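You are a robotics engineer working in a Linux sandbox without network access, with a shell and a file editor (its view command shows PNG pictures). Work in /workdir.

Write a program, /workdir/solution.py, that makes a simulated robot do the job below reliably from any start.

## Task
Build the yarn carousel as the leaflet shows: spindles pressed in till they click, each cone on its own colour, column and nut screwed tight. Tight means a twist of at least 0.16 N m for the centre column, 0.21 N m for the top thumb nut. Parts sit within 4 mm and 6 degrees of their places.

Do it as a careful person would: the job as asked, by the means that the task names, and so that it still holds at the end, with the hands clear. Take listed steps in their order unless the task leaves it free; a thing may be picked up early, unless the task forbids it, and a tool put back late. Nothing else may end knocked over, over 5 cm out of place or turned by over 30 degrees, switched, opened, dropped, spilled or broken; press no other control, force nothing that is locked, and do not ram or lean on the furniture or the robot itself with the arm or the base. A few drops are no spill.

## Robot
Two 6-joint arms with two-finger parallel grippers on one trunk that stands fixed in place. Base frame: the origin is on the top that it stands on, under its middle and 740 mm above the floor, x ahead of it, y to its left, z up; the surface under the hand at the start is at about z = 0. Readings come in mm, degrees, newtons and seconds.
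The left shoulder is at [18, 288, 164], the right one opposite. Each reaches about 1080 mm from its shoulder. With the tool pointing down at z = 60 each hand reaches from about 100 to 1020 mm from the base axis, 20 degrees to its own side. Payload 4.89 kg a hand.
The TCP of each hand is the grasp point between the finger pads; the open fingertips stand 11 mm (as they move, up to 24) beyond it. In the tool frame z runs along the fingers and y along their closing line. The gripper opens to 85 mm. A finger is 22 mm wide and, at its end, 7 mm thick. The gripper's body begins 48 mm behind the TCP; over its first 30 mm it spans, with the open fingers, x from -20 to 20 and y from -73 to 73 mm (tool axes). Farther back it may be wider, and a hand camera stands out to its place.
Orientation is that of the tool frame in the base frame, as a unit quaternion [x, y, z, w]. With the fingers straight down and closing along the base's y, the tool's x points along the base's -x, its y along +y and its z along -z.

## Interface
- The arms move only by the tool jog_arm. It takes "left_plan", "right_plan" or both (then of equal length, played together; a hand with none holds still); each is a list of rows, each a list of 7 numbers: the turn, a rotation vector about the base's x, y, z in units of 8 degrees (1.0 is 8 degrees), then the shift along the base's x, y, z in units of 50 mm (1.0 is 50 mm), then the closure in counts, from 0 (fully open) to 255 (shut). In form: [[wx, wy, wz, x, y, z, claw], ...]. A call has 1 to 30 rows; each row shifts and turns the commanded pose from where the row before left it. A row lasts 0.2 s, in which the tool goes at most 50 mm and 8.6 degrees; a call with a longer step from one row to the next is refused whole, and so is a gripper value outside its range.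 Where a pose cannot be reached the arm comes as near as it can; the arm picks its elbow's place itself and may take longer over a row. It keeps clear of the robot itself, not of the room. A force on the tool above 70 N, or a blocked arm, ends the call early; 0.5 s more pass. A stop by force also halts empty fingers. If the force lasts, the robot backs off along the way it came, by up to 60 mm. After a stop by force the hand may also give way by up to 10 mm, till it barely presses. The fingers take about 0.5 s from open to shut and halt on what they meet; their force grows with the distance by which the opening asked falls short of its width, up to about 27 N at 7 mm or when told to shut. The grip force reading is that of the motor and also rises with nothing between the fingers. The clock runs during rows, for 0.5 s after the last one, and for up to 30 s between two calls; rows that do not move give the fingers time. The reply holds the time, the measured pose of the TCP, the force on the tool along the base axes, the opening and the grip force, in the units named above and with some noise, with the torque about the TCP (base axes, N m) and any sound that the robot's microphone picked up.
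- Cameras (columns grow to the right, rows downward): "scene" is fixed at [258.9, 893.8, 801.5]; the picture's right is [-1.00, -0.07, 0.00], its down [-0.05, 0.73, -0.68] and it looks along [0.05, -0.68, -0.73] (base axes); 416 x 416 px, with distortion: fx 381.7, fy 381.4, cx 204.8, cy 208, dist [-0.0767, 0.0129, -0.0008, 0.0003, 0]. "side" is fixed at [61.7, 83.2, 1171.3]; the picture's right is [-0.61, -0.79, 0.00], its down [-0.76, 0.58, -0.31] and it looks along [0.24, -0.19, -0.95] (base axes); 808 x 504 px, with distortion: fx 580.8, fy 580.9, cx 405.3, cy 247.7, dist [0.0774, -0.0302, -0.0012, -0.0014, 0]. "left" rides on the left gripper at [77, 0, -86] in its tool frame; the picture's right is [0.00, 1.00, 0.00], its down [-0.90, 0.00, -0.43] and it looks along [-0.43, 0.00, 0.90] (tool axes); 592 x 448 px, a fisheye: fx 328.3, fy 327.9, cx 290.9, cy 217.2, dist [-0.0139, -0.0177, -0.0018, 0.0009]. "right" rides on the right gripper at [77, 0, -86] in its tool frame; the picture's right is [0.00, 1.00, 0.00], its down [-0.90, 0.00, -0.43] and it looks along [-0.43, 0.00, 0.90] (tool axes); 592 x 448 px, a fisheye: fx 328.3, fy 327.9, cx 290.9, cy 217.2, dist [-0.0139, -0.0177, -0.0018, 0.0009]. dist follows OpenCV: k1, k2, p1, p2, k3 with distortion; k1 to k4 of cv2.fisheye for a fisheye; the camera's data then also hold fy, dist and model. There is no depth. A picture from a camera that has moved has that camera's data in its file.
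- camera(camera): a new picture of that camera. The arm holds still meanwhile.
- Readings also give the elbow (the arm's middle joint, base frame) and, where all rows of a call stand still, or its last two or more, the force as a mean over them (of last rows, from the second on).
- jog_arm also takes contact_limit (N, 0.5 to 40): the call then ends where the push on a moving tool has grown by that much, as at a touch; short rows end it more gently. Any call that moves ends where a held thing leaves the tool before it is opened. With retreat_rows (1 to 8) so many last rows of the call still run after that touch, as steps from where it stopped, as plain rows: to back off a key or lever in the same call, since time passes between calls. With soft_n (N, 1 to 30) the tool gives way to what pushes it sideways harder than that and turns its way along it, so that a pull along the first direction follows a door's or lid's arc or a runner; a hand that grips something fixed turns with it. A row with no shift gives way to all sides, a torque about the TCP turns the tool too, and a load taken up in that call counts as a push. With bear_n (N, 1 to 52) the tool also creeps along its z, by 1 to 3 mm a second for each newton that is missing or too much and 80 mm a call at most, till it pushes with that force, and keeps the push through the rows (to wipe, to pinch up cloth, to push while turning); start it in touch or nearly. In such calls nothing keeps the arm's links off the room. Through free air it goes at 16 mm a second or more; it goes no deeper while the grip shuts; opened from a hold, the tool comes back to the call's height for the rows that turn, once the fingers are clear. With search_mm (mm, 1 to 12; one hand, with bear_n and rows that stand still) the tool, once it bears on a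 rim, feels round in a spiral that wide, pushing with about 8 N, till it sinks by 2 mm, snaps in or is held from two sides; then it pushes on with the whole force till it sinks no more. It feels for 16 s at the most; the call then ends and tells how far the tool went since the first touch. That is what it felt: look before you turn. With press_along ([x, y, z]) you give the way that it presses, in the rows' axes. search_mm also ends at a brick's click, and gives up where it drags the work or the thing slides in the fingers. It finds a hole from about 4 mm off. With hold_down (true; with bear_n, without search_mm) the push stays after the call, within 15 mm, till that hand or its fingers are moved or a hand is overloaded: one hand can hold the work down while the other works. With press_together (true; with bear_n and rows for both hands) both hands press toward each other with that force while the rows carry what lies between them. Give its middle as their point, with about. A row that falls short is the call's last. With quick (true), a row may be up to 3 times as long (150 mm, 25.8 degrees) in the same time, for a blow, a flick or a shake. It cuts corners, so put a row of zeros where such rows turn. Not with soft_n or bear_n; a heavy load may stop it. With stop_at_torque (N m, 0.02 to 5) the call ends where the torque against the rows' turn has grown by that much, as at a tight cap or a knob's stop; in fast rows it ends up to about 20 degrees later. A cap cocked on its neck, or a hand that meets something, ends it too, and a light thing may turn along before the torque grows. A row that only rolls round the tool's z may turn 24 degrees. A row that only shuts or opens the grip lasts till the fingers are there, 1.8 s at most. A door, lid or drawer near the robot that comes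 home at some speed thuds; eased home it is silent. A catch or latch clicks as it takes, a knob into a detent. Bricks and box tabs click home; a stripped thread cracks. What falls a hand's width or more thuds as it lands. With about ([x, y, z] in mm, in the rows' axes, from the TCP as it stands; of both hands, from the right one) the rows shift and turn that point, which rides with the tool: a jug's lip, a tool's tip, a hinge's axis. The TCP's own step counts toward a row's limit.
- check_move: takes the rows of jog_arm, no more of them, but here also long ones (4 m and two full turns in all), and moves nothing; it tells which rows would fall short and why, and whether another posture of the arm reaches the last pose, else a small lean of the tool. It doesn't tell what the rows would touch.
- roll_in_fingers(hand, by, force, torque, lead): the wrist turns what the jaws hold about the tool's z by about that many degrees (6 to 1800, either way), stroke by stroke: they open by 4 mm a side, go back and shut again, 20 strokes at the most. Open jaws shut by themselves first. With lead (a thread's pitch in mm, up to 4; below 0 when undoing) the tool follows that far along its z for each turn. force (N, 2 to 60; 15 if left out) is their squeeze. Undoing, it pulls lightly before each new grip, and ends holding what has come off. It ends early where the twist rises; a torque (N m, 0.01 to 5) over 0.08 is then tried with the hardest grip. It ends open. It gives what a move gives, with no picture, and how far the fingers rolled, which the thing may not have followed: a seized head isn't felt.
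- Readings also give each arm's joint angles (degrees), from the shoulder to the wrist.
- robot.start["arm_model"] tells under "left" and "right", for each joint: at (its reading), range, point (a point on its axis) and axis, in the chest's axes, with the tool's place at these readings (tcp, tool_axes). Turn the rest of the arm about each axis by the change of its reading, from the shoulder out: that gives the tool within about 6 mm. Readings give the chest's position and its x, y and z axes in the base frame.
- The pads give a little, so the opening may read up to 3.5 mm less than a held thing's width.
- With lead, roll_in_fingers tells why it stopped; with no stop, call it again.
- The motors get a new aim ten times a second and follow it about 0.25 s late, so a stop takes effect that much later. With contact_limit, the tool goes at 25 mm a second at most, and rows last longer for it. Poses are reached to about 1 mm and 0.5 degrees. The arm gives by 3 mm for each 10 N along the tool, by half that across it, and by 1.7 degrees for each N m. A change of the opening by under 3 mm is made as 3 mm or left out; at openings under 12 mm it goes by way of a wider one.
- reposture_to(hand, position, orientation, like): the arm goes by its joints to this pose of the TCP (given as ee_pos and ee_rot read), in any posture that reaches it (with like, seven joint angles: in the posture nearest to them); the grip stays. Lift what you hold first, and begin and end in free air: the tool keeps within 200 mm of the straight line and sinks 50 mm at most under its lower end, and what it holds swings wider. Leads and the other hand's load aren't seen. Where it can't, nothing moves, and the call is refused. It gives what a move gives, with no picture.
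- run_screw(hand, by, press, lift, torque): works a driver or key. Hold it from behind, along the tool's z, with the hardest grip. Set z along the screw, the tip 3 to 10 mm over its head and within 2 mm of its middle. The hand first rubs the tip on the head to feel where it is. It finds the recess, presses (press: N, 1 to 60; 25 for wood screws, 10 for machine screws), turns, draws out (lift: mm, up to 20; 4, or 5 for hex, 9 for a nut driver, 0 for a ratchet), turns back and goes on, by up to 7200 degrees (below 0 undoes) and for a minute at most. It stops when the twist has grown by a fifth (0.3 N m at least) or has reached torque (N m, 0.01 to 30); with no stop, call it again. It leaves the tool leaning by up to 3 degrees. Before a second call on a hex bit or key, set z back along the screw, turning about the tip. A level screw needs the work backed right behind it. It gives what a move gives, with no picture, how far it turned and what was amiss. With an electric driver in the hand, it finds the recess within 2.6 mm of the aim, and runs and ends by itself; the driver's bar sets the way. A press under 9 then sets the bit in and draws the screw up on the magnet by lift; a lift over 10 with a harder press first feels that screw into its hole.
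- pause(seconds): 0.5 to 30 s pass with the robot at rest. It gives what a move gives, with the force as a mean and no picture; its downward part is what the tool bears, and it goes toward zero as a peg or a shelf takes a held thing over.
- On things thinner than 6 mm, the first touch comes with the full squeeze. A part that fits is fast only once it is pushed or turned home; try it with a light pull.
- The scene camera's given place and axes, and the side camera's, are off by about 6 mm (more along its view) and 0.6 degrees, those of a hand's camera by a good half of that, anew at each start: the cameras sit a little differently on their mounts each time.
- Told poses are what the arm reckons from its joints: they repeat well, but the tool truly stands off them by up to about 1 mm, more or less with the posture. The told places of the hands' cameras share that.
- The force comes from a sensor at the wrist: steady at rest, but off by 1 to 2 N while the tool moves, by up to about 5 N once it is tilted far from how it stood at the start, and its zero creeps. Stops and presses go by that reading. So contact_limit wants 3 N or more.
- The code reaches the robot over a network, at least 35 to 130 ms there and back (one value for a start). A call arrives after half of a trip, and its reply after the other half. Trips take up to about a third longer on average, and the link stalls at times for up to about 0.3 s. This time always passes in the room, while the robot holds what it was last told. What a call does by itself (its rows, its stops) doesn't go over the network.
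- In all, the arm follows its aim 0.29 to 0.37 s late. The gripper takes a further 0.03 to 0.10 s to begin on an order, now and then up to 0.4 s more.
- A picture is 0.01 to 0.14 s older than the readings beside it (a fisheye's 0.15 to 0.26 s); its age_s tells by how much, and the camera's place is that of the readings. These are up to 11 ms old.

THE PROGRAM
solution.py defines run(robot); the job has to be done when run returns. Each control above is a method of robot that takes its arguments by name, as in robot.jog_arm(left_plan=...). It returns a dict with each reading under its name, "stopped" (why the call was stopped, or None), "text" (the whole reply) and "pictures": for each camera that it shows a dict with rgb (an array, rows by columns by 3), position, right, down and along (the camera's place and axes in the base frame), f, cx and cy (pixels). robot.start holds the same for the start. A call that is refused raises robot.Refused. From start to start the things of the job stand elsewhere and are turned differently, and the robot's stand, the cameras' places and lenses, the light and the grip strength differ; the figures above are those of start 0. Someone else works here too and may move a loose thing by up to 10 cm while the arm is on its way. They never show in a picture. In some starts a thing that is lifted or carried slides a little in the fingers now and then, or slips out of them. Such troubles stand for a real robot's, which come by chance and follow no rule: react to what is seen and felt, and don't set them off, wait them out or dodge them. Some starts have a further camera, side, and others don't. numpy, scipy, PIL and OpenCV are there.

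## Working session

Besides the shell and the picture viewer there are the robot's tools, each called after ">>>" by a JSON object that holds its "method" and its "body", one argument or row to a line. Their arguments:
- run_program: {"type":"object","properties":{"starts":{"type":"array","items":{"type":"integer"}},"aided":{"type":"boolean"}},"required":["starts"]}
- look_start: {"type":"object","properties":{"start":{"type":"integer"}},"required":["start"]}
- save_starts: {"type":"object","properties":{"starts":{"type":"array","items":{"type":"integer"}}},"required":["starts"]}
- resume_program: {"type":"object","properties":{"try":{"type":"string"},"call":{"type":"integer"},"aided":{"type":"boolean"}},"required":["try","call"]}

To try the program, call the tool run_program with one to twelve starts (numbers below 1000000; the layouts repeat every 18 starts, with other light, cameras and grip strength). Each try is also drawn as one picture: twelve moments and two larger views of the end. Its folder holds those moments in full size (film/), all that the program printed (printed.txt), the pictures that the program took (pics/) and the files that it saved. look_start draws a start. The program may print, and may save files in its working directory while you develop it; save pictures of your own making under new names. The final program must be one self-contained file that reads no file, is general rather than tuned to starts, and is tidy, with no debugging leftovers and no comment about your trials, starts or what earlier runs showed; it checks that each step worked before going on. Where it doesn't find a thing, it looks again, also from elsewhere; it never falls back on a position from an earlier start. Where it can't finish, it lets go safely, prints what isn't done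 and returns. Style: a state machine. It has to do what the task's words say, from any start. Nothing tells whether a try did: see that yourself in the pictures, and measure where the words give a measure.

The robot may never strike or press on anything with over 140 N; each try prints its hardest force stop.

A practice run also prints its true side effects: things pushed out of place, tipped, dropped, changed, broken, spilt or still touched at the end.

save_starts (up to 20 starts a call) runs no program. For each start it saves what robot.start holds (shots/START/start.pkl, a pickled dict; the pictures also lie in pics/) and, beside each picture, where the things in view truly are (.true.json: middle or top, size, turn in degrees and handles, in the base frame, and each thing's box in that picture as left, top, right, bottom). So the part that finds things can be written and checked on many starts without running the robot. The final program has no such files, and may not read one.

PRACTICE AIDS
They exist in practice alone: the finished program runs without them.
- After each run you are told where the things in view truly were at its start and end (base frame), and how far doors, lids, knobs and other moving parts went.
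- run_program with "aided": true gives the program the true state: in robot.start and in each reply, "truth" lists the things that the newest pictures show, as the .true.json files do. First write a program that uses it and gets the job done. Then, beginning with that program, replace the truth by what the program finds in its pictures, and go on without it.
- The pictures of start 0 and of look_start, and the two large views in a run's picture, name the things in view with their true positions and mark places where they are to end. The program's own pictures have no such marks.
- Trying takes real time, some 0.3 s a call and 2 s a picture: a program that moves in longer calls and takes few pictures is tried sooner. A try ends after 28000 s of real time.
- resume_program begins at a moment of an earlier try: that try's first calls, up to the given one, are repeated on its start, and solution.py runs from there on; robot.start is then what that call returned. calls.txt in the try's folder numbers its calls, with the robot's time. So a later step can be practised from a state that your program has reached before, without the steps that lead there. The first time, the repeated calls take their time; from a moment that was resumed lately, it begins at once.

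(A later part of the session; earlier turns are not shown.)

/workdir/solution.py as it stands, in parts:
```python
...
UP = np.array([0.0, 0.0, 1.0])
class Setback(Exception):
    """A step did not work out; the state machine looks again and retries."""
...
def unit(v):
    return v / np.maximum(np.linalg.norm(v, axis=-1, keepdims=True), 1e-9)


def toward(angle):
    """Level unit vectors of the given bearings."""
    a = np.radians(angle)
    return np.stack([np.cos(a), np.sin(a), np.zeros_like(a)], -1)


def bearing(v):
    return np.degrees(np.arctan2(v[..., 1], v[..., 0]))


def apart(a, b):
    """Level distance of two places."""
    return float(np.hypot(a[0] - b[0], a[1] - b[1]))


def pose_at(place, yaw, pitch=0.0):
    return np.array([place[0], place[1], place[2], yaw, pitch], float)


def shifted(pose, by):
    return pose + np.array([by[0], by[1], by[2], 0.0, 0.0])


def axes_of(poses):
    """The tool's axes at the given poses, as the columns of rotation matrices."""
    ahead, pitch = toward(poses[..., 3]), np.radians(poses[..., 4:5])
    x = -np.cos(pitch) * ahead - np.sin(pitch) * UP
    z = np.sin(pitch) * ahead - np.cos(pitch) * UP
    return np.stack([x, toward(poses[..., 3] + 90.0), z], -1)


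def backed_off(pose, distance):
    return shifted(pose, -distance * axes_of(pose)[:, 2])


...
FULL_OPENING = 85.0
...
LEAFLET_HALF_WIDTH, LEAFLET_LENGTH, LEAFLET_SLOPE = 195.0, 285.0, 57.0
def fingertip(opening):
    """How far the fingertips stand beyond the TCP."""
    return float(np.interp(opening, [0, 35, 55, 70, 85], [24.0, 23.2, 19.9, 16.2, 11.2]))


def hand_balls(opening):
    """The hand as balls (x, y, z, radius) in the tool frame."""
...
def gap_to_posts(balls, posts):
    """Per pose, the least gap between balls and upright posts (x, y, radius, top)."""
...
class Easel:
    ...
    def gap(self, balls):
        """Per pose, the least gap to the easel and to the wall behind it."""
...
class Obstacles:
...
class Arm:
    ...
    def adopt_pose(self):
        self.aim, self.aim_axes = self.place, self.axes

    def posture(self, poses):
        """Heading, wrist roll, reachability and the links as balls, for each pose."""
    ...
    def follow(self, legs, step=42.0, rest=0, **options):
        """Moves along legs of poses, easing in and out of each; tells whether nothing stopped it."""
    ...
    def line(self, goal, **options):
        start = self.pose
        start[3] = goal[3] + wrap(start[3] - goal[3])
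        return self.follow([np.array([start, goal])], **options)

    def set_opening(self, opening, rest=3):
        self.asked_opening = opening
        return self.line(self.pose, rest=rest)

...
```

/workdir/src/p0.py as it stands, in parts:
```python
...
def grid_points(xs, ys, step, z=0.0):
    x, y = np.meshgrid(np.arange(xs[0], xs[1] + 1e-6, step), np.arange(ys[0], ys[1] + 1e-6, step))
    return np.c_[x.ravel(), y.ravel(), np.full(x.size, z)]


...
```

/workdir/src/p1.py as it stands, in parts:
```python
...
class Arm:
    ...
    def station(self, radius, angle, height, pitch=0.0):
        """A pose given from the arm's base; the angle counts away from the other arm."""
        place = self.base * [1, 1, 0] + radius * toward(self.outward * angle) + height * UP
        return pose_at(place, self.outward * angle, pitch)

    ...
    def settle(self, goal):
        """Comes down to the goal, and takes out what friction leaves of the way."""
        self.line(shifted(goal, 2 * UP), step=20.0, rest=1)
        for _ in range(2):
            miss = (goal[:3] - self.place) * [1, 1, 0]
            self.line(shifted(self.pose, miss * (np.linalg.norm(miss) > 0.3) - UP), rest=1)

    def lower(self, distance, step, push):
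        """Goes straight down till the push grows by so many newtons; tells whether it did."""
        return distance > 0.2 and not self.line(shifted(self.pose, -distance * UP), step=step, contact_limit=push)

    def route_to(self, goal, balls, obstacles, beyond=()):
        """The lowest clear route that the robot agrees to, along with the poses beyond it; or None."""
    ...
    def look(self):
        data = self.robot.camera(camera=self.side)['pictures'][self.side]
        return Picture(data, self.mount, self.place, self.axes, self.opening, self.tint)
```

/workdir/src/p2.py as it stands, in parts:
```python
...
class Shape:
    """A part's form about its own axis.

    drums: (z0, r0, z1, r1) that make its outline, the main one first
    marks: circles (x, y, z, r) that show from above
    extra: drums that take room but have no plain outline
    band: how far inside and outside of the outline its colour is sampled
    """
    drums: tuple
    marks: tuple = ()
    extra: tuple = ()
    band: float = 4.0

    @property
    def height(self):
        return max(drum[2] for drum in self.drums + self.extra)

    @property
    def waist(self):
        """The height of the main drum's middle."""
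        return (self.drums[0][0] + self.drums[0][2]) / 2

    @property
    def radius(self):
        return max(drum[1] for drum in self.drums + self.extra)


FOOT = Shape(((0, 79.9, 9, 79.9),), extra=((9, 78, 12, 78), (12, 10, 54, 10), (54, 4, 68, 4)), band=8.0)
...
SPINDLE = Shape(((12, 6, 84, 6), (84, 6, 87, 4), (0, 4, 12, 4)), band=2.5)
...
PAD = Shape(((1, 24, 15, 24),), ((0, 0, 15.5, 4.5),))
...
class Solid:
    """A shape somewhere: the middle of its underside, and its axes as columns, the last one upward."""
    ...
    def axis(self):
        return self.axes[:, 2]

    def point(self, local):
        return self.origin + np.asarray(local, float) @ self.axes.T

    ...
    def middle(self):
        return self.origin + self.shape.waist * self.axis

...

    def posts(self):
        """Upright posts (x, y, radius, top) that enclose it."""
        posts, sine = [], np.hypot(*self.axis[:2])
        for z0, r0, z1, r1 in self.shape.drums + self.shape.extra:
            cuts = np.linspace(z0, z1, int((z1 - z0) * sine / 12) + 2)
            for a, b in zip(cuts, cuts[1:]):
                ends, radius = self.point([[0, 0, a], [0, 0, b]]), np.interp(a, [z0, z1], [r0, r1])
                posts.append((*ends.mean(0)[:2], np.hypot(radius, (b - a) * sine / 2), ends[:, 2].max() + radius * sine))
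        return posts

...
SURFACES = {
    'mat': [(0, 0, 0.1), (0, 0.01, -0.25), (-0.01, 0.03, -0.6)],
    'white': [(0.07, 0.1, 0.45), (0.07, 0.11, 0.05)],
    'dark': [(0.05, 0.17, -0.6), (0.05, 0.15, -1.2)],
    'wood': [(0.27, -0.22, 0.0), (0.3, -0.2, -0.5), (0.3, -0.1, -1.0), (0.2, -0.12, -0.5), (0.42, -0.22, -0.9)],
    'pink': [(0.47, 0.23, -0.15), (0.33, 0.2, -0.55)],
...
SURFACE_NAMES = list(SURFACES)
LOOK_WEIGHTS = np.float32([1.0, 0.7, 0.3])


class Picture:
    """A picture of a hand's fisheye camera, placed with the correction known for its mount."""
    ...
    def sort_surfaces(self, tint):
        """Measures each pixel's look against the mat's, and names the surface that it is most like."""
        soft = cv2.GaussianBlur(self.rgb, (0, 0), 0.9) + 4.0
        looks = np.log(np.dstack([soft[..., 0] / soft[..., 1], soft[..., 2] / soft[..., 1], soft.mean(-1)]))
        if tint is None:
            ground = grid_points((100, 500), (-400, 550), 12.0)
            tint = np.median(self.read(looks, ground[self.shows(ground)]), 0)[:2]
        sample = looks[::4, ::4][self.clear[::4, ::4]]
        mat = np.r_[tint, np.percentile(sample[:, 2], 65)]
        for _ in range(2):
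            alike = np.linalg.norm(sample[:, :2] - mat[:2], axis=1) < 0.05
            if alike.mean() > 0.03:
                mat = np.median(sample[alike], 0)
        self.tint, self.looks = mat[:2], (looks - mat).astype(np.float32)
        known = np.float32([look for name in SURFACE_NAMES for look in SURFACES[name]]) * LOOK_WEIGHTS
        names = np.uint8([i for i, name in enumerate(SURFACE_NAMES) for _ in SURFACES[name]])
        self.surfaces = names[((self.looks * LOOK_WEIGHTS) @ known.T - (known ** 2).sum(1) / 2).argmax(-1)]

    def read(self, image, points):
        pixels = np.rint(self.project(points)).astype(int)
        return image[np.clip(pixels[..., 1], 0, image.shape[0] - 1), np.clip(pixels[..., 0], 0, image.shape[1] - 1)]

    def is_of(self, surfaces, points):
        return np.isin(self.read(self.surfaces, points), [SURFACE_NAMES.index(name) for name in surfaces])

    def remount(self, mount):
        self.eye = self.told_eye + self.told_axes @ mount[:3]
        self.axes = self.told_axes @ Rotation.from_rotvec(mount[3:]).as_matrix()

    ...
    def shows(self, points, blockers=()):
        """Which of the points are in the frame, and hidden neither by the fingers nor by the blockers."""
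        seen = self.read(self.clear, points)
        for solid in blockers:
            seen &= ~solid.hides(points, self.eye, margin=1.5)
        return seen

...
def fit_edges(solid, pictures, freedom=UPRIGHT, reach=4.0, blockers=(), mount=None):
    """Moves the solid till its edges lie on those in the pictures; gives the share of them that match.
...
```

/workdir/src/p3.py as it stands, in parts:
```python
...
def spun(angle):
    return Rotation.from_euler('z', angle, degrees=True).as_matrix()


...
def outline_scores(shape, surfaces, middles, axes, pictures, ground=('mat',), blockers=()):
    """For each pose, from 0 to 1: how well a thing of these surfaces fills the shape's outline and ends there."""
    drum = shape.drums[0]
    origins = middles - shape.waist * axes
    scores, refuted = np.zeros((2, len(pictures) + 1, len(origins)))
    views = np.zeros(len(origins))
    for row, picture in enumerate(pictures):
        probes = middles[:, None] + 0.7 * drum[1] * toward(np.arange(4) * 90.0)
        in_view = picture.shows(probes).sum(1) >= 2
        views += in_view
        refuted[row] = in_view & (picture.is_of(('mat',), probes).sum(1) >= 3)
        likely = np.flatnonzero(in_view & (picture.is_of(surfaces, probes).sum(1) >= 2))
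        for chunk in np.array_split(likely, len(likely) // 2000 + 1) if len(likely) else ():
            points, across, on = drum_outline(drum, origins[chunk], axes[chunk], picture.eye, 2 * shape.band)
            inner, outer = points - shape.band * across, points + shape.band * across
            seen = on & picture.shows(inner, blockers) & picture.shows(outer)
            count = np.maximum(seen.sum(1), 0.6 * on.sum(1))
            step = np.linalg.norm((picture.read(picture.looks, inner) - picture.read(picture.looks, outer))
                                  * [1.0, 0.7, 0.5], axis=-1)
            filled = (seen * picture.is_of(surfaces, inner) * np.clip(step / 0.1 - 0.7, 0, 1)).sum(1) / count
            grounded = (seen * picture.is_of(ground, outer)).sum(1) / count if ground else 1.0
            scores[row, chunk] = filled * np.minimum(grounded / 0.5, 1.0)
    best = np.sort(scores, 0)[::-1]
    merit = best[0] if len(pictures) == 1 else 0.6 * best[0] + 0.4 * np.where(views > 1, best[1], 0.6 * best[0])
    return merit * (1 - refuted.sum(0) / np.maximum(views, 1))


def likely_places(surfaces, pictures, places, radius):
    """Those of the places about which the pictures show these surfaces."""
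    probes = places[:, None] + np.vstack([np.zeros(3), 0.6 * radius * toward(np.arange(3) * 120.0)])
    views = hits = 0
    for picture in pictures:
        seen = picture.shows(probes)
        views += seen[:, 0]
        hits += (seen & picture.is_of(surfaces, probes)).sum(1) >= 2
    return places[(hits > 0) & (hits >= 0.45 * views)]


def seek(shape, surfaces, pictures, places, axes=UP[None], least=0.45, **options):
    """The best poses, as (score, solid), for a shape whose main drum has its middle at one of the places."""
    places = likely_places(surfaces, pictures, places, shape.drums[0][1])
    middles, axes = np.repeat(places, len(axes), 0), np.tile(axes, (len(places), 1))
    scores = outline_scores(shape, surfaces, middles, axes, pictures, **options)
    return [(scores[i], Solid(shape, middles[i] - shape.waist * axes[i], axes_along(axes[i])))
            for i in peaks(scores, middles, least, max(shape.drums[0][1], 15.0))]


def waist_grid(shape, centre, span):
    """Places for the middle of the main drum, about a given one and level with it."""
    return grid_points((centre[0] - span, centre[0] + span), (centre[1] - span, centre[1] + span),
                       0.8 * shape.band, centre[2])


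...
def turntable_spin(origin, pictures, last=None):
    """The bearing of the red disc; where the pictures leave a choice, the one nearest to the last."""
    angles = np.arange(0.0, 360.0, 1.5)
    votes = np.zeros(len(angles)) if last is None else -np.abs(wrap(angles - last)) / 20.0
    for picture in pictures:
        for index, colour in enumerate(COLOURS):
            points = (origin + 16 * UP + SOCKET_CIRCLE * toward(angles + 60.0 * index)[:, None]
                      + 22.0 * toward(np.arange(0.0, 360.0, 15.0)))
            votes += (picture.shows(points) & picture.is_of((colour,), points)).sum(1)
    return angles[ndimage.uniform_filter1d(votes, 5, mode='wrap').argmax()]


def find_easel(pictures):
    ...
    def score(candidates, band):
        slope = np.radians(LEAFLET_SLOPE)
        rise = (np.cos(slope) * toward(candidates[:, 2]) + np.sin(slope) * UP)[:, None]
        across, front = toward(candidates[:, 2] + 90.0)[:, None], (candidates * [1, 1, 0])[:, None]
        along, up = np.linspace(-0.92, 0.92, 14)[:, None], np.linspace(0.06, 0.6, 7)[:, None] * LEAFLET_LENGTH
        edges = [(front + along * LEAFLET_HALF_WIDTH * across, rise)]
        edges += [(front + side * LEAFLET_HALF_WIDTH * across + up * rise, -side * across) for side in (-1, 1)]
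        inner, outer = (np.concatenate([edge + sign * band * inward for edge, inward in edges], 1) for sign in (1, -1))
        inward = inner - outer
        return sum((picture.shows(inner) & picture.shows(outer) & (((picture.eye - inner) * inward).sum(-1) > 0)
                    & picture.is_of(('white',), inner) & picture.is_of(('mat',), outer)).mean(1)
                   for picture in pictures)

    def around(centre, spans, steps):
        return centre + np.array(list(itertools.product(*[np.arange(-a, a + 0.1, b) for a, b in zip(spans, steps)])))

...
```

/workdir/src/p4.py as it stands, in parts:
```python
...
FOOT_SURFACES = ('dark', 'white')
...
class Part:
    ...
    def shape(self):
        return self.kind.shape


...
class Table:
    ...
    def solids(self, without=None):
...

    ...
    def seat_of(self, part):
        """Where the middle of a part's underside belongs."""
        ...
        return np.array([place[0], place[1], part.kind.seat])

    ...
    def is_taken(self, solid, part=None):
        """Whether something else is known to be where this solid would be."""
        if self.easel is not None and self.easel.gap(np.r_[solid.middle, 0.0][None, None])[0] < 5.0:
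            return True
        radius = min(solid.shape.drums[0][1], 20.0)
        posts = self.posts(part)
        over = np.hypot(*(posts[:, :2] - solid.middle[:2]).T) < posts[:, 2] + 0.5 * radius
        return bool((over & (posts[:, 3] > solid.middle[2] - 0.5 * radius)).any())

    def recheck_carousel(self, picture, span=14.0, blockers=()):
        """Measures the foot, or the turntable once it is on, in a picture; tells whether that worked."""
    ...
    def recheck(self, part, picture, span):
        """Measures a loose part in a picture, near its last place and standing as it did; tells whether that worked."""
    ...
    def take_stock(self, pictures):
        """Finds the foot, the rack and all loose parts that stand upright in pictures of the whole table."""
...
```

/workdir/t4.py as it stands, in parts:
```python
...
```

```bash
cd /workdir/src; python3 - <<'E'
s=open('p3.py').read()
a=s.index('def likely_places'); b=s.index('def seek(')
s=s[:a]+'''def likely_places(surfaces, pictures, places, radius):
    """Those of the places about which the pictures show these surfaces."""
    views = hits = 0
    for picture in pictures:
        labels = picture.read(picture.surfaces, places + [0.65 * radius, 0.0, 0.0])
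        views += labels != UNSEEN
        hits += is_among(labels, surfaces)
    return places[(hits > 0) & (hits >= 0.4 * views)]


'''+s[b:]
s=s.replace("    places = likely_places(surfaces, pictures, places, shape.drums[0][1])\n","    if len(places) * len(axes) > 3000:\n        places = likely_places(surfaces, pictures, places, shape.drums[0][1])\n")
s=s.replace('''        probes = middles[:, None] + 0.7 * drum[1] * toward(np.arange(4) * 90.0)
        in_view = picture.shows(probes).sum(1) >= 2
        views += in_view
        refuted[row] = in_view & (picture.is_of(('mat',), probes).sum(1) >= 3)
        likely = np.flatnonzero(in_view & (picture.is_of(surfaces, probes).sum(1) >= 2))
''','''        labels = picture.read(picture.surfaces, middles[:, None] + 0.7 * drum[1] * toward(np.arange(4) * 90.0))
        views += (labels != UNSEEN).sum(1) >= 2
        refuted[row] = is_among(labels, ('mat',)).sum(1) >= 3
        likely = np.flatnonzero(is_among(labels, surfaces).sum(1) >= 2)
''')
s=s.replace("(picture.shows(points) & picture.is_of((colour,), points)).sum(1)","picture.is_of((colour,), points).sum(1)")
s=s.replace('''        return sum((picture.shows(inner) & picture.shows(outer) & (((picture.eye - inner) * inward).sum(-1) > 0)
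                    & picture.is_of(('white',), inner) & picture.is_of(('mat',), outer)).mean(1)
                   for picture in pictures)
''','''        return sum((picture.is_of(('white',), inner) & picture.is_of(('mat',), outer)
                    & ((((picture.eye - inner) * (inner - outer)).sum(-1) > 0) | (inner[..., 2] == outer[..., 2] + 2 * band * np.sin(slope)))).mean(1)
                   for picture in pictures)
''')
a=s.index("        edges = [(front + along"); b=s.index("    def around(")
s=s[:a]+'''        edges = [(front + along * LEAFLET_HALF_WIDTH * across, rise)]
        edges += [(front + side * LEAFLET_HALF_WIDTH * across + up * rise, -side * across) for side in (-1, 1)]
        total = 0.0
        for picture, (edge, inward) in itertools.product(pictures, edges):
            against_mat = inward is rise or ((picture.eye - edge) * inward).sum(-1) > 0
            total += (picture.is_of(('white',), edge + band * inward) & against_mat
                      & picture.is_of(('mat',), edge - band * inward)).sum(1) / 28
        return total

'''+s[b:]
open('p3.py','w').write(s)
s=open('p2.py').read()
s=s.replace('''LOOK_WEIGHTS = np.float32([1.0, 0.7, 0.3])
''','''UNSEEN = len(SURFACES)
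LOOK_WEIGHTS = np.float32([1.0, 0.7, 0.3])


def is_among(labels, surfaces):
    return np.array([name in surfaces for name in SURFACE_NAMES] + [False])[labels]
''')
s=s.replace('''.sum(1) / 2).argmax(-1)]
''','''.sum(1) / 2).argmax(-1)]
        self.surfaces[~self.clear] = UNSEEN
''')
s=s.replace("return np.isin(self.read(self.surfaces, points), [SURFACE_NAMES.index(name) for name in surfaces])","return is_among(self.read(self.surfaces, points), surfaces)")
s=s.replace('''    def posts(self):''','''    @property
    def lowest(self):
        sine = np.hypot(*self.axis[:2])
        return min(self.origin[2] + z * self.axis[2] - radius * sine
                   for z0, r0, z1, r1 in self.shape.drums for z, radius in ((z0, r0), (z1, r1)))

    def posts(self):''')
open('p2.py','w').write(s)
s=open('p4.py').read()
s=s.replace("(posts[:, 3] > solid.middle[2] - 0.5 * radius)","(posts[:, 3] > solid.lowest + 5.0)")
open('p4.py','w').write(s)
E
cat > p5.py <<'E'

# ---------------------------------------------------------------------------------------------
# Grips
# ---------------------------------------------------------------------------------------------

FINGER_HALF_WIDTH = 11.0
LEAST_GAP = 3.0


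def grip_pose(part, yaw, pitch):
    """The pose at which the middle of the pads' contact lies on the part's axis."""
    kind, solid = part.kind, part.solid
    if solid.upright:
        contact, depth = solid.point([0, 0, kind.pinch + kind.bite]), kind.bite
    else:
        contact = solid.middle
        depth = float(np.clip(contact[2] - solid.lowest - 1.5, 3.0, 12.0))
    lean, side = np.radians(max(abs(pitch), 0.01)), 1.0 if pitch < 0 else -1.0
    inset = (min(depth / np.tan(lean), 2 * FINGER_HALF_WIDTH * np.cos(lean)) - depth * np.tan(lean)) / 2
    corner = contact - depth * UP + side * inset * toward(yaw)
    axes = axes_of(pose_at(corner, yaw, pitch))
    return pose_at(corner + axes @ [side * FINGER_HALF_WIDTH, 0.0, -fingertip(kind.width)], yaw, pitch)


def look_pose(part, grip):
    """The pose on the way to a grip at which the fingertips are still well above the part."""
    top = max(post[3] for post in part.solid.posts())
    lean = np.radians(grip[4])
    return backed_off(grip, (top + 25.0 - grip[2]) / np.cos(lean) + fingertip(part.kind.width))


def approach_opening(part):
    return min(part.kind.width + 22.0, FULL_OPENING)


def in_tool(solid, place, axes):
    return Solid(solid.shape, (solid.origin - place) @ axes, axes.T @ solid.axes)


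def in_room(held, place, axes):
    return Solid(held.shape, place + axes @ held.origin, axes @ held.axes)


def righting_pitch(axis):
    """The pitch at which an axis given in the tool frame points up."""
    return float(np.degrees(np.arctan2(-axis[0], -axis[2])))


def putting_pose(held, place, yaw):
    """The pose at which the held part stands upright with its underside at the place."""
    pose = pose_at(place, yaw, righting_pitch(held.axis))
    return shifted(pose, -axes_of(pose) @ held.origin)


# ---------------------------------------------------------------------------------------------
# The job, as a state machine: each state is a method that returns the next one
# ---------------------------------------------------------------------------------------------

SURVEY_STATIONS = ((300, 25), (470, 5), (480, -28), (330, -45), (300, -80))
SURVEY_HEIGHT, PARKING = 390.0, (380, 15, 400.0)
HOVER = 25.0
MOST_SETBACKS = 9


class Job:
    def __init__(self, robot):
        self.robot = robot
        self.arms = [Arm(robot, 'left'), Arm(robot, 'right')]
        self.table = Table(self.arms)
        self.arm = self.arms[0]
        self.part = self.held = self.grip = self.spot = None
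        self.yaw = 0.0
        self.surveys = 0

    def run(self):
        state = self.rise
        while state is not None:
            try:
                state = self.enter(state)
            except Setback as setback:
                print(f'{self.part.name if self.part else "start"}: {setback}')
                state = self.recover

    def enter(self, state):
        return state()

    # ----- helpers -----

    def other(self, arm):
        return self.arms[arm is self.arms[0]]

    def obstacles(self, arm, without=None, parked=True):
        other = self.other(arm)
        return Obstacles(self.table.posts(without), self.table.easel,
                         other.balls(other.station(*PARKING) if parked else other.pose))

    def load_balls(self, arm):
        """The hand with what it holds."""
        hand = hand_balls(max(arm.opening, arm.asked_opening))
        return hand if self.held is None or arm is not self.arm else np.vstack([hand, self.held.balls()])

    def go(self, arm, goal, rest=3):
        """Takes an arm to a pose; tells whether there was a way."""
        legs = arm.route_to(goal, self.load_balls(arm), self.obstacles(arm, parked=False))
        if legs is not None and not arm.follow(legs, rest=rest):
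            raise Setback('the arm was stopped on its way')
        return legs is not None

    def park(self, arm):
        goal = arm.station(*PARKING)
        if np.linalg.norm(arm.place - goal[:3]) > 20.0 and not self.go(arm, goal, rest=0):
            arm.line(shifted(arm.pose, 60.0 * UP))
            if not self.go(arm, goal, rest=0):
                raise Setback('no way to park the other arm')

    def take_over(self, arm):
        self.park(self.other(arm))
        self.arm = arm

    def holding(self):
        return abs(self.arm.opening - self.part.kind.width) < 0.12 * self.part.kind.width + 3.0

    def move(self, goal, **options):
        """A short straight move that has to go through."""
        if not self.arm.line(goal, **options):
            raise Setback('the hand was stopped')

    def underside(self):
        return in_room(self.held, self.arm.place, self.arm.axes).origin[2]

    def survey_pictures(self):
        pictures = []
        for arm in self.arms:
            self.take_over(arm)
            arm.asked_opening = FULL_OPENING
            for radius, angle in SURVEY_STATIONS:
                shift = 11.0 * (self.surveys % 3)
                if self.go(arm, arm.station(radius - shift, angle + shift, SURVEY_HEIGHT - 2 * shift, -25.0)):
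                    pictures.append((arm, arm.look()))
            arm.tint = np.median([picture.tint for owner, picture in pictures if owner is arm], 0)
        self.surveys += 1
        return pictures

    # ----- getting to know the table -----

    def rise(self):
        for arm in self.arms:
            arm.line(pose_at([*arm.place[:2], PARKING[2]], arm.pose[3]))
        self.park(self.arms[0])
        return self.first_survey

    def first_survey(self):
        self.first_pictures = self.survey_pictures()
        self.table.take_stock([picture for _, picture in self.first_pictures])
        if self.table.foot is not None and self.table.easel is not None:
            return self.calibrate
        return self.first_survey if self.surveys < 3 else self.finish

    def calibrate(self):
        """Corrects each camera's place on its hand by views of the foot from several sides."""
        for arm in self.arms[::-1]:
            self.take_over(arm)
            if not any(self.calibrate_camera(arm) for _ in range(3)):
                print(f'the {arm.side} camera keeps its told place')
        for arm, picture in self.first_pictures:
            picture.remount(arm.mount)
        foot = self.table.foot
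        self.table.take_stock([picture for _, picture in self.first_pictures])
        self.table.foot = foot
        return self.choose

    def calibrate_camera(self, arm):
        foot, pictures = self.table.foot, []
        heading = arm.posture(pose_at(foot.origin, 0.0)[None])[0][0]
        for turn, height, pitch in ((0, 150, -20), (0, 250, 0), (-85, 145, 0), (85, 145, 0)):
            last = foot.origin
            if any(self.go(arm, pose_at(last + (height + more) * UP, heading + turn, pitch)) for more in (0, 40, 80)):
                pictures.append(arm.look())
                found = seek(FOOT, FOOT_SURFACES, pictures[-1:], waist_grid(FOOT, foot.middle, 130.0))
                if found and apart(found[0][1].origin, last) > 20.0:
                    foot.origin = found[0][1].origin
                    return False
        mount, guess = arm.mount.copy(), Solid(FOOT, foot.origin)
        fit_edges(guess, pictures, reach=16.0, mount=mount)
        if len(pictures) < 3 or fit_edges(guess, pictures, mount=mount) < 0.75:
            return False
        arm.mount, foot.origin = mount, guess.origin
        return True

    def survey(self):
        self.table.take_stock([picture for _, picture in self.survey_pictures()])
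        return self.choose

    # ----- taking a part -----

    def choose(self):
        self.part = next((part for part in self.table.parts if not part.home), None)
        if self.part is None:
            return self.finish
        if self.part.solid is None:
            self.part.setbacks += 3
            return self.survey if self.part.setbacks <= MOST_SETBACKS else self.finish
        return self.approach

    def grip_choices(self):
        """Grips with room for the hand, as (arm, yaw, pitch), the best first."""
        part, choices = self.part, []
        balls = np.vstack([hand_balls(approach_opening(part)), hand_balls(part.kind.width)[7:]])
        if part.solid.upright:
            turns = [(yaw, pitch) for yaw in np.arange(0.0, 360.0, 15.0) for pitch in (0.0, -15.0, -30.0, -45.0)]
        else:
            turns = [(bearing(part.solid.axis) + half, pitch) for half in (0.0, 180.0) for pitch in np.arange(-60.0, 46.0, 7.5)]
        grips = np.array([grip_pose(part, *turn) for turn in turns])
        looks = np.array([look_pose(part, grip) for grip in grips])
        putting = np.array([righting_pitch(part.solid.axis @ axes) for axes in axes_of(grips)])
        for arm in self.arms:
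            obstacles = self.obstacles(arm, part)
            gaps = np.min([arm.gaps(poses, balls, obstacles) for poses in (grips, (grips + looks) / 2, looks)], 0)
            costs = (np.abs(grips[:, 4]) + np.abs(putting) + 3.0 * np.maximum(18.0 - gaps, 0.0)
                     + 0.06 * np.abs(arm.posture(grips)[1]) + 0.03 * apart(part.solid.origin, arm.base)
                     + 4.0 * (arm is not self.arm))
            usable = (gaps >= LEAST_GAP) & (putting > -63.0) & (putting < 48.0)
            choices += [(costs[i], arm, *turns[i]) for i in np.flatnonzero(usable)]
        return [choice[1:] for choice in sorted(choices, key=lambda choice: choice[0])]

    def approach(self):
        """Brings a hand over the part, on a grip that the arm can make."""
        part, refusals = self.part, []
        for arm, yaw, pitch in self.grip_choices():
            if refusals.count((arm, pitch)) < 4:
                self.take_over(arm)
                if part is self.table.turntable and not refusals:
                    self.look_at_foot()
                self.grip = grip_pose(part, yaw, pitch)
                arm.asked_opening = approach_opening(part)
                tight = shifted(self.grip, 6.0 * unit(arm.base * [1, 1, 0] - self.grip[:3]))
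                legs = arm.route_to(look_pose(part, self.grip), self.load_balls(arm), self.obstacles(arm), (self.grip, tight))
                if legs is None:
                    refusals.append((arm, pitch))
                elif arm.follow(legs, rest=3):
                    return self.aim
                else:
                    raise Setback('the arm was stopped on its way')
        raise Setback('no grip can be reached')

    def look_at_foot(self):
        """The turntable will hide the foot from the hand that carries it, so that hand looks first."""
        arm = self.arm
        for _ in range(3):
            last = self.table.foot.origin
            heading = arm.posture(pose_at(last, 0.0)[None])[0][0]
            if (self.go(arm, pose_at(last + 130.0 * UP, heading)) and self.table.recheck_carousel(arm.look(), 130.0)
                    and apart(last, self.table.foot.origin) < 10.0):
                return
        raise Setback('the foot is not seen')

    def aim(self):
        """Looks at the part from just above; it may have been moved meanwhile."""
        part, last = self.part, self.part.solid.origin
        picture = self.arm.look()
        if not (self.table.recheck(part, picture, 12.0) or self.table.recheck(part, picture, 120.0)):
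            part.solid = None
            raise Setback('it is not where it was')
        if apart(last, part.solid.origin) > 8.0:
            return self.approach
        self.grip = grip_pose(part, *self.grip[3:])
        return self.take

    def take(self):
        arm, part = self.arm, self.part
        self.move(look_pose(part, self.grip))
        for attempt in range(3):
            self.move(self.grip, step=5.0, rest=3, contact_limit=8.0)
            if not self.table.recheck(part, arm.look(), 8.0):
                raise Setback('it is not between the fingers')
            self.grip = grip_pose(part, *self.grip[3:])
            if np.linalg.norm(self.grip[:3] - arm.place) < 1.6:
                break
        held = in_tool(part.solid, arm.place, arm.axes)
        held.origin[1] = 0.0
        arm.set_opening(part.kind.width - 1.5 if part.shape is PAD else 0.0, rest=6)
        if not self.holding():
            raise Setback(f'the fingers shut at {arm.opening:.0f} mm')
        self.held, part.solid = held, None
        self.move(shifted(arm.pose, 30.0 * UP), step=12.0)
        return self.carry

    # ----- putting it in its place -----

    def free_spots(self):
        """Bare places on the mat, where the held part can be set down and taken again from straight above."""
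        arm, radius = self.arm, self.part.shape.radius
        places = grid_points((100, 520), (-680, 680), 20.0)
        rim = places[:, None] + (radius + 15.0) * toward(np.arange(8) * 45.0)
        bare = np.any([picture.is_of(('mat',), rim) for picture in self.table.pictures], 0).all(1)
        column = np.c_[places, np.full(len(places), radius)][:, None]
        room = np.minimum(gap_to_posts(column, self.table.posts()), self.table.easel.gap(column) - 30.0)
        room = np.minimum(room, np.hypot(*(places - self.table.foot.origin)[:, :2].T) - 110.0 - radius)
        reach = np.hypot(*(places - arm.base)[:, :2].T)
        costs = np.hypot(*(places - arm.place)[:, :2].T) + 6.0 * np.maximum(55.0 - room, 0.0)
        return places[[i for i in np.argsort(costs) if bare[i] and room[i] > 12.0 and 290.0 < reach[i] < 700.0]]

    def bring(self, place, hover, lowest):
        """Carries the held part over a place, turned so that it can come down there; tells whether it did."""
        arm, balls = self.arm, hand_balls(self.part.kind.width + 14.0)
        obstacles = self.obstacles(arm)
        yaws = np.arange(0.0, 360.0, 10.0)
        lows = np.array([putting_pose(self.held, [*place[:2], lowest], yaw) for yaw in yaws])
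        highs = lows + [0, 0, hover - lowest, 0, 0]
        gaps = np.minimum(arm.gaps(lows, balls, obstacles), arm.gaps(highs, balls, obstacles))
        rolls, roll_now = arm.posture(lows)[1], arm.posture(arm.pose[None])[1][0]
        costs = (3.0 * np.maximum(15.0 - gaps, 0.0) + 0.03 * np.abs(rolls - roll_now)
                 + (0.3 if self.part.kind.twist else 0.04) * np.abs(rolls))
        for i in [i for i in np.argsort(costs) if gaps[i] >= 0.0][:8]:
            legs = arm.route_to(highs[i], self.load_balls(arm), obstacles, (lows[i],))
            if legs is not None:
                self.yaw = yaws[i]
                if not arm.follow(legs, step=32.0, rest=3):
                    raise Setback('the carry was cut short')
                return True
        return False

    def carry(self):
        kind = self.part.kind
        if abs(righting_pitch(self.held.axis)) > 10.0 and kind.shape is not SPINDLE:
            return self.set_down
        if not self.bring(self.table.seat_of(self.part), kind.entry + HOVER + 14.0 * (kind.entry == 54.0), kind.seat):
            raise Setback('no way to its place')
        return self.align

    def set_down(self):
        """Stands the held part on a bare place of the mat."""
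        arm, part = self.arm, self.part
        for spot in self.free_spots()[:40:4]:
            if self.bring(spot, 14.0, 0.0):
                self.recheck_held(arm.look())
                self.move(putting_pose(self.held, spot + 6.0 * UP, self.yaw), step=10.0)
                arm.lower(14.0, 1.2, 4.0)
                part.solid = Solid(part.shape, spot)
                self.let_go()
                return self.choose
        raise Setback('no bare place to set it down')

    def recheck_held(self, picture):
        """Measures how the part sits in the fingers, where it may have slid or tipped."""
        place, axes = picture.tcp, picture.tool_axes
        best, best_share = None, 0.45
        pads = place + axes[:, 2] * (fingertip(self.part.kind.width) - 0.5 * self.part.kind.bite)
        for slide in (0.0, 4.0, 8.0, 13.0):
            guess = in_room(self.held, place - slide * UP, axes)
            tip = np.r_[np.cross(axes[:, 1], guess.origin - pads), axes[:, 1]]
            freedom = np.array([np.r_[0.7 * axes[:, 0], 0, 0, 0], np.r_[0.4 * axes[:, 1], 0, 0, 0],
                                np.r_[2.0 * UP, 0, 0, 0], 0.03 * tip, np.r_[0, 0, 0, 0.1 * guess.axis]]).T
            share = fit_edges(guess, [picture], freedom, reach=5.0)
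            if share > best_share + (0.06 if best else 0.0):
                best, best_share = guess, share
        if best is not None:
            self.held = in_tool(best, place, axes)

    def align(self):
        """Looks at the held part and at its place in one picture."""
        arm, table = self.arm, self.table
        if not self.holding():
            raise Setback('it has left the fingers')
        picture, last = arm.look(), table.seat_of(self.part)
        self.recheck_held(picture)
        if self.part is not table.turntable:
            blockers = [in_room(self.held, arm.place, arm.axes)]
            if not any(table.recheck_carousel(picture, span, blockers) for span in (10.0, 120.0)):
                raise Setback('the carousel is not seen')
        return self.carry if apart(last, table.seat_of(self.part)) > 12.0 else self.insert

    def insert(self):
        """Lowers the part onto its peg or into its socket, and feels for the hole where it meets the rim."""
        arm, kind = self.arm, self.part.kind
        place = self.table.seat_of(self.part)
        arm.settle(putting_pose(self.held, [*place[:2], kind.entry + 4.0], self.yaw))
        engaged = kind.entry - (3.0 if kind.twist else 5.0)
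        arm.lower(self.underside() - engaged + 2.0, 1.2, 5.0)
        if self.underside() > engaged:
            arm.line(arm.pose, rest=10, bear_n=6.0, search_mm=4.0, press_along=[0, 0, -1])
        if not self.holding():
            raise Setback('it has left the fingers')
        if self.underside() > engaged:
            raise Setback('it did not go in')
        return self.screw if kind.twist else self.press if kind.shape is SPINDLE else self.slide_home

    def slide_home(self):
        arm, kind = self.arm, self.part.kind
        arm.lower(self.underside() - kind.seat - 5.0, 4.0, 9.0)
        arm.lower(self.underside() - kind.seat + 3.0, 1.2, 5.0)
        if self.underside() > kind.seat + 2.5:
            arm.lower(self.underside() - kind.seat + 3.0, 1.5, 10.0)
        if self.holding() and self.underside() > kind.seat + 4.0:
            raise Setback('it stuck on the way down')
        return self.release

    def press(self):
        """Presses a spindle in till it clicks, if need be with the shut fingers on its top."""
        arm, kind = self.arm, self.part.kind
        arm.lower(self.underside() - kind.seat + 9.0, 1.0, 20.0)
        if 'snap' not in str(arm.reply.get('heard')):
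            raise Setback('it did not click')
        arm.adopt_pose()
        return self.release

    def screw(self):
        arm, kind = self.arm, self.part.kind
        arm.lower(self.underside() - kind.seat, 1.0, 4.0)
        for _ in range(4):
            arm.reply = self.robot.roll_in_fingers(hand=arm.side, by=1440, force=20, torque=kind.twist, lead=1.25)
            arm.adopt_pose()
            if 'torque asked' in str(arm.reply['stopped']) and arm.reply['fingers rolled'] < 10:
                return self.release
        raise Setback('it does not come tight')

    def let_go(self):
        """Opens the fingers and takes the hand up and clear."""
        arm = self.arm
        top = max(post[3] for post in self.part.solid.posts())
        self.held = None
        arm.set_opening(max(arm.opening, min(self.part.kind.width + 14.0, FULL_OPENING)), rest=4)
        arm.adopt_pose()
        arm.line(shifted(arm.pose, (top + 45.0 - arm.place[2]) * UP), step=20.0, rest=3)

    def release(self):
        part = self.part
        part.solid = Solid(part.shape, self.table.seat_of(part), spun(bearing(in_room(self.held, self.arm.place, self.arm.axes).axes[:, 0])))
        part.home = True
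        self.let_go()
        return self.verify

    def verify(self):
        """Checks in a picture that the part sits at its place."""
        part, picture = self.part, self.arm.look()
        seen = self.table.recheck_carousel(picture)
        guess = Solid(part.shape, part.solid.origin, part.solid.axes)
        share = fit_edges(guess, [picture], np.diag([0.5, 0.5, 3.0, 0.01, 0.01, 0.0]), blockers=self.table.solids(part))
        self.report = (seen, share, guess.origin - part.solid.origin)
        return self.choose

    # ----- when a step fails -----

    def recover(self):
        return self.finish

    def finish(self):
        missing = [part.name for part in self.table.parts if not part.home]
        print('Not done: ' + ', '.join(missing) if missing else 'The carousel is built.')
        return None


def run(robot):
    Job(robot).run()
E
cat > tail_dev.py <<'E'

import pickle as _pk, time as _time, traceback as _tb
np.set_printoptions(precision=1,suppress=True,linewidth=200)
_LOG=[]; _J=[None]; _TR=[None]; _OUT=open('trace.txt','w')
def _p(*a): print(*a,file=_OUT,flush=True)
_print=print
def print(*a,**k):
    if 'file' in k: _print(*a,**k)
    else: _print(*a); _print('!!',*a,file=_OUT,flush=True)
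_look=Arm.look
def _l(self):
    r=self.robot.camera(camera=self.side); d=r['pictures'][self.side]; j=_J[0]
    p=dict(d); p['rgb']=cv2.imencode('.png',d['rgb'])[1]
    import copy
    _LOG.append(dict(tag=j.state,part=j.part.name if j.part else None,side=self.side,pic=p,truth=r.get('truth'),place=self.place,axes=self.axes,opening=self.opening,mount=self.mount.copy(),tint=self.tint,
        held=None if j.held is None else (j.held.origin.copy(),j.held.axes.copy()),foot=None if j.table.foot is None else j.table.foot.origin.copy(),
        parts={q.name:(q.home,None if q.solid is None else (q.solid.origin.copy(),q.solid.axes.copy())) for q in j.table.parts}))
    _TR[0]=r.get('truth'); _p('   pic',len(_LOG)-1)
    return Picture(d,self.mount,self.place,self.axes,self.opening,self.tint)
Arm.look=_l
class _R:
    def __init__(s,r): s.r=r; s.start=r.start; s.Refused=r.Refused; s.n=0; s.checks=0
    def __getattr__(s,k):
        f=getattr(s.r,k)
        def g(**a):
            s.n+=1; o=f(**a)
            if k=='check_move':
                s.checks+=1
                if 'short' in o['text']: _p('      check',[x[:130] for x in o['text'].split('\n') if 'short' in x])
            elif k!='camera':
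                h='left' if ('left_plan' in a or a.get('hand')=='left') else 'right'
                ex=[x[:150] for x in o['text'].split('\n') if not x.startswith(('t:','left_','right_','chest','stops so','left joints','right joints'))]
                opts={q:v for q,v in a.items() if 'plan' not in q and q!='hand'}
                if ex or opts: _p('     ',s.n,h,o['t'],o[h+'_ee_pos'],'F',o[h+'_wrist_force'],'op',o[h+'_opening'],list(opts.values()),' / '.join(ex).replace('the force on the tool changed by as much as was asked; the commanded pose now lies on the row\'s line, as far along as the tool got','CONTACT'))
            return o
        return g
class _Job(Job):
    def enter(s,state):
        s.state=state.__name__; t=_time.process_time()
        _p(s.robot.n,s.state,s.part.name if s.part else '',s.arm.side,s.arm.pose)
        try: return state()
        finally:
            if s.held is not None and s.state in('take','align','insert','slide_home','press'): _p('      held',s.held.origin,round(righting_pitch(s.held.axis),1),'under',round(s.underside(),1),'op',s.arm.opening)
            if s.state=='verify': _p('      verify',getattr(s,'report',None))
            if s.state=='calibrate': _p([(a.mount[:3],np.degrees(a.mount[3:])*10) for a in s.arms])
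            if _time.process_time()-t>3: _p('      cpu',round(_time.process_time()-t))
def run(robot):
    j=_J[0]=_Job(_R(robot))
    try: j.run()
    except Exception: print(_tb.format_exc()[-1500:])
    _pk.dump(_LOG,open('log.pkl','wb'))
E
cat > ../mk.sh <<'E'
#!/bin/sh
cd /workdir; cat src/p[0-9].py $([ "$1" = final ] || echo src/tail_dev.py) $2 > solution.py; python3 -c "import ast;ast.parse(open('solution.py').read())"; python3 -m pyflakes solution.py 2>/dev/null | head; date
E
chmod +x ../mk.sh; cd ..; python3 t4.py | cut -c1-200 | head -8; ./mk.sh
```

```text
18 10.2 [522.  90.] 5.0 [ 436. -220.   13.] foot5 ring5 turn3 spin2 spin4 spin3 spin4 (442,-283) (447,-324) cone6 cone5 cone4 cone13 cone10 cone9 colu7 guid8 pad3 (52,-86)
18 9.9 [526.  93.] 4.2 [ 436. -220.   13.] foot2 ring2 turn0 spin1 spin1 spin1 spin1 (443,-281) (449,-322) cone2 cone2 cone0 cone1 cone2 cone2 colu3 guid2 pad1 (56,-90)
19 9.8 [542.  68.] -5.5 [ 436. -180.   13.] foot2 ring5 turn5 spin6 spin2 spin1 spin1 (435,-244) (434,-285) cone2 cone6 cone1 cone6 cone5 cone1 colu2 guid6 pad2 (131,-186)
19 10.5 [544.  69.] -6.2 [ 436. -180.   13.] foot2 ring1 turn1 spin1 spin1 spin1 spin1 (433,-243) (433,-284) cone1 cone1 cone1 cone1 cone1 cone1 colu1 guid2 pad1 (134,-189)
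20 9.3 [538.  22.] -5.5 [ 332. -340.   13.] foot2 ring6 turn6 spin3 spin4 spin4 spin4 (322,-396) (323,-438) cone4 cone1 cone1 cone2 cone5 cone2 colu3 guid4 pad5 (254,-482)
20 9.1 [538.  26.] -5.0 [ 332. -340.   13.] foot1 ring1 turn1 spin1 spin1 spin1 spin2 (324,-400) (321,-441) cone2 cone1 cone1 cone0 cone1 cone3 colu1 guid1 pad2 (256,-485)
21 9.5 [552.  57.] -0.5 [ 436. -204.   13.] foot0 ring1 turn1 spin1 spin1 spin1 spin1 (423,-263) (415,-305) cone1 cone1 cone0 cone0 cone1 cone1 colu1 guid3 pad1 (282,-417)
21 9.7 [552.   58.3] -0.7 [ 436. -204.   13.] foot0 ring1 turn0 spin1 spin1 spin1 spin1 (423,-263) (416,-305) cone0 cone1 cone1 cone0 cone1 cone1 colu1 guid0 pad1 (282,-416)
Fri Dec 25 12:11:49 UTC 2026
```

>>> {"method": "run_program", "body": {
  "starts": [24,25],
  "aided": true
}}

```text
start 24: the program ran to its end; ended at 154 s after 93 calls; force stops 0; side effects: none; picture: runs/019_start24/film.png
truly, at the start (base frame, mm): iron foot middle [248.0, 45.0, 34.0], turned 179.0 degrees; thrust ring middle [487.0, 407.0, 4.0], turned -131.0 degrees; turntable middle [306.0, 284.0, 17.0], turned 16.0 degrees; yarn cone middle [345.0, -116.0, 32.0], turned -33.0 degrees; yarn cone middle [532.0, -316.0, 32.0], turned 80.0 degrees; yarn cone middle [463.0, -336.0, 32.0], turned 117.0 degrees; yarn cone middle [292.0, -406.0, 32.0], turned 12.0 degrees; yarn cone middle [346.0, -248.0, 32.0], turned 79.0 degrees; yarn cone middle [117.0, -194.0, 32.0], turned -119.0 degrees; yarn guide middle [212.0, 501.0, 8.0], turned 99.0 degrees; felt needle pad middle [463.0, -456.0, 8.0], turned -107.0 degrees; centre column middle [461.0, 279.0, 64.0], turned 5.0 degrees; cone spindle middle [442.0, -63.0, 56.0], turned -2.0 degrees; cone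 spindle middle [441.0, -105.0, 56.0], turned -2.0 degrees; cone spindle middle [439.0, -146.0, 56.0], turned -2.0 degrees; cone spindle middle [437.0, -188.0, 56.0], turned -2.0 degrees
truly, at the end (base frame, mm): iron foot middle [248.0, 45.0, 34.0], turned 179.0 degrees; thrust ring middle [248.0, 45.0, 16.0], turned 165.0 degrees; turntable middle [306.0, 284.0, 17.0], turned 16.0 degrees; yarn cone middle [345.0, -116.0, 32.0], turned -33.0 degrees; yarn cone middle [532.0, -316.0, 32.0], turned 80.0 degrees; yarn cone middle [463.0, -336.0, 32.0], turned 117.0 degrees; yarn cone middle [292.0, -406.0, 32.0], turned 12.0 degrees; yarn cone middle [346.0, -248.0, 32.0], turned 79.0 degrees; yarn cone middle [117.0, -194.0, 32.0], turned -119.0 degrees; yarn guide middle [212.0, 501.0, 8.0], turned 99.0 degrees; felt needle pad middle [463.0, -456.0, 8.0], turned -107.0 degrees; centre column middle [461.0, 279.0, 64.0], turned 5.0 degrees; cone spindle middle [442.0, -63.0, 56.0], turned -2.0 degrees; cone spindle middle [441.0, -105.0, 56.0], turned -2.0 degrees; cone spindle middle [439.0, -146.0, 56.0], turned -2.0 degrees; cone spindle middle [437.0, -188.0, 56.0], turned -2.0 degrees
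turntable: it is not between the fingers
Not done: turntable, spindle on red, spindle on orange, spindle on yellow, spindle on green, spindle on blue, spindle on purple, red cone, orange cone, yellow cone, green cone, blue cone, purple cone, centre column, yarn guide, felt pad, thumb nut

start 25: the program ran to its end; ended at 150 s after 93 calls; force stops 0; side effects: none; picture: runs/019_start25/film.png
truly, at the start (base frame, mm): iron foot middle [241.0, 76.0, 34.0], turned 5.0 degrees; thrust ring middle [485.0, 144.0, 4.0], turned 179.0 degrees; turntable middle [246.0, 490.0, 17.0], turned -5.0 degrees; yarn cone middle [81.0, -235.0, 32.0], turned 93.0 degrees; yarn cone middle [448.0, -12.0, 32.0], turned 56.0 degrees; yarn cone middle [115.0, -315.0, 32.0], turned -123.0 degrees; yarn cone middle [264.0, -347.0, 32.0], turned 15.0 degrees; yarn cone middle [289.0, -58.0, 32.0], turned -73.0 degrees; yarn cone middle [340.0, -241.0, 32.0], turned -177.0 degrees; yarn guide middle [462.0, 523.0, 8.0], turned 11.0 degrees; felt needle pad middle [214.0, -64.0, 8.0], turned -27.0 degrees; centre column middle [419.0, 391.0, 64.0], turned 4.0 degrees; cone spindle middle [418.0, -95.0, 56.0], turned -1.0 degrees; cone spindle middle [417.0, -137.0, 56.0], turned -1.0 degrees; cone spindle middle [416.0, -179.0, 56.0], turned -1.0 degrees; cone spindle middle [416.0, -221.0, 56.0], turned -1.0 degrees
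truly, at the end (base frame, mm): iron foot middle [241.0, 76.0, 34.0], turned 5.0 degrees; thrust ring middle [241.0, 76.0, 16.0], turned 153.0 degrees; turntable middle [246.0, 490.0, 17.0], turned -5.0 degrees; yarn cone middle [81.0, -235.0, 32.0], turned 93.0 degrees; yarn cone middle [448.0, -12.0, 32.0], turned 56.0 degrees; yarn cone middle [115.0, -315.0, 32.0], turned -123.0 degrees; yarn cone middle [264.0, -347.0, 32.0], turned 15.0 degrees; yarn cone middle [289.0, -58.0, 32.0], turned -73.0 degrees; yarn cone middle [340.0, -241.0, 32.0], turned -177.0 degrees; yarn guide middle [462.0, 523.0, 8.0], turned 11.0 degrees; felt needle pad middle [214.0, -64.0, 8.0], turned -27.0 degrees; centre column middle [419.0, 391.0, 64.0], turned 4.0 degrees; cone spindle middle [418.0, -95.0, 56.0], turned -1.0 degrees; cone spindle middle [417.0, -137.0, 56.0], turned -1.0 degrees; cone spindle middle [416.0, -179.0, 56.0], turned -1.0 degrees; cone spindle middle [416.0, -221.0, 56.0], turned -1.0 degrees
turntable: it is not between the fingers
Not done: turntable, spindle on red, spindle on orange, spindle on yellow, spindle on green, spindle on blue, spindle on purple, red cone, orange cone, yellow cone, green cone, blue cone, purple cone, centre column, yarn guide, felt pad, thumb nut
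```

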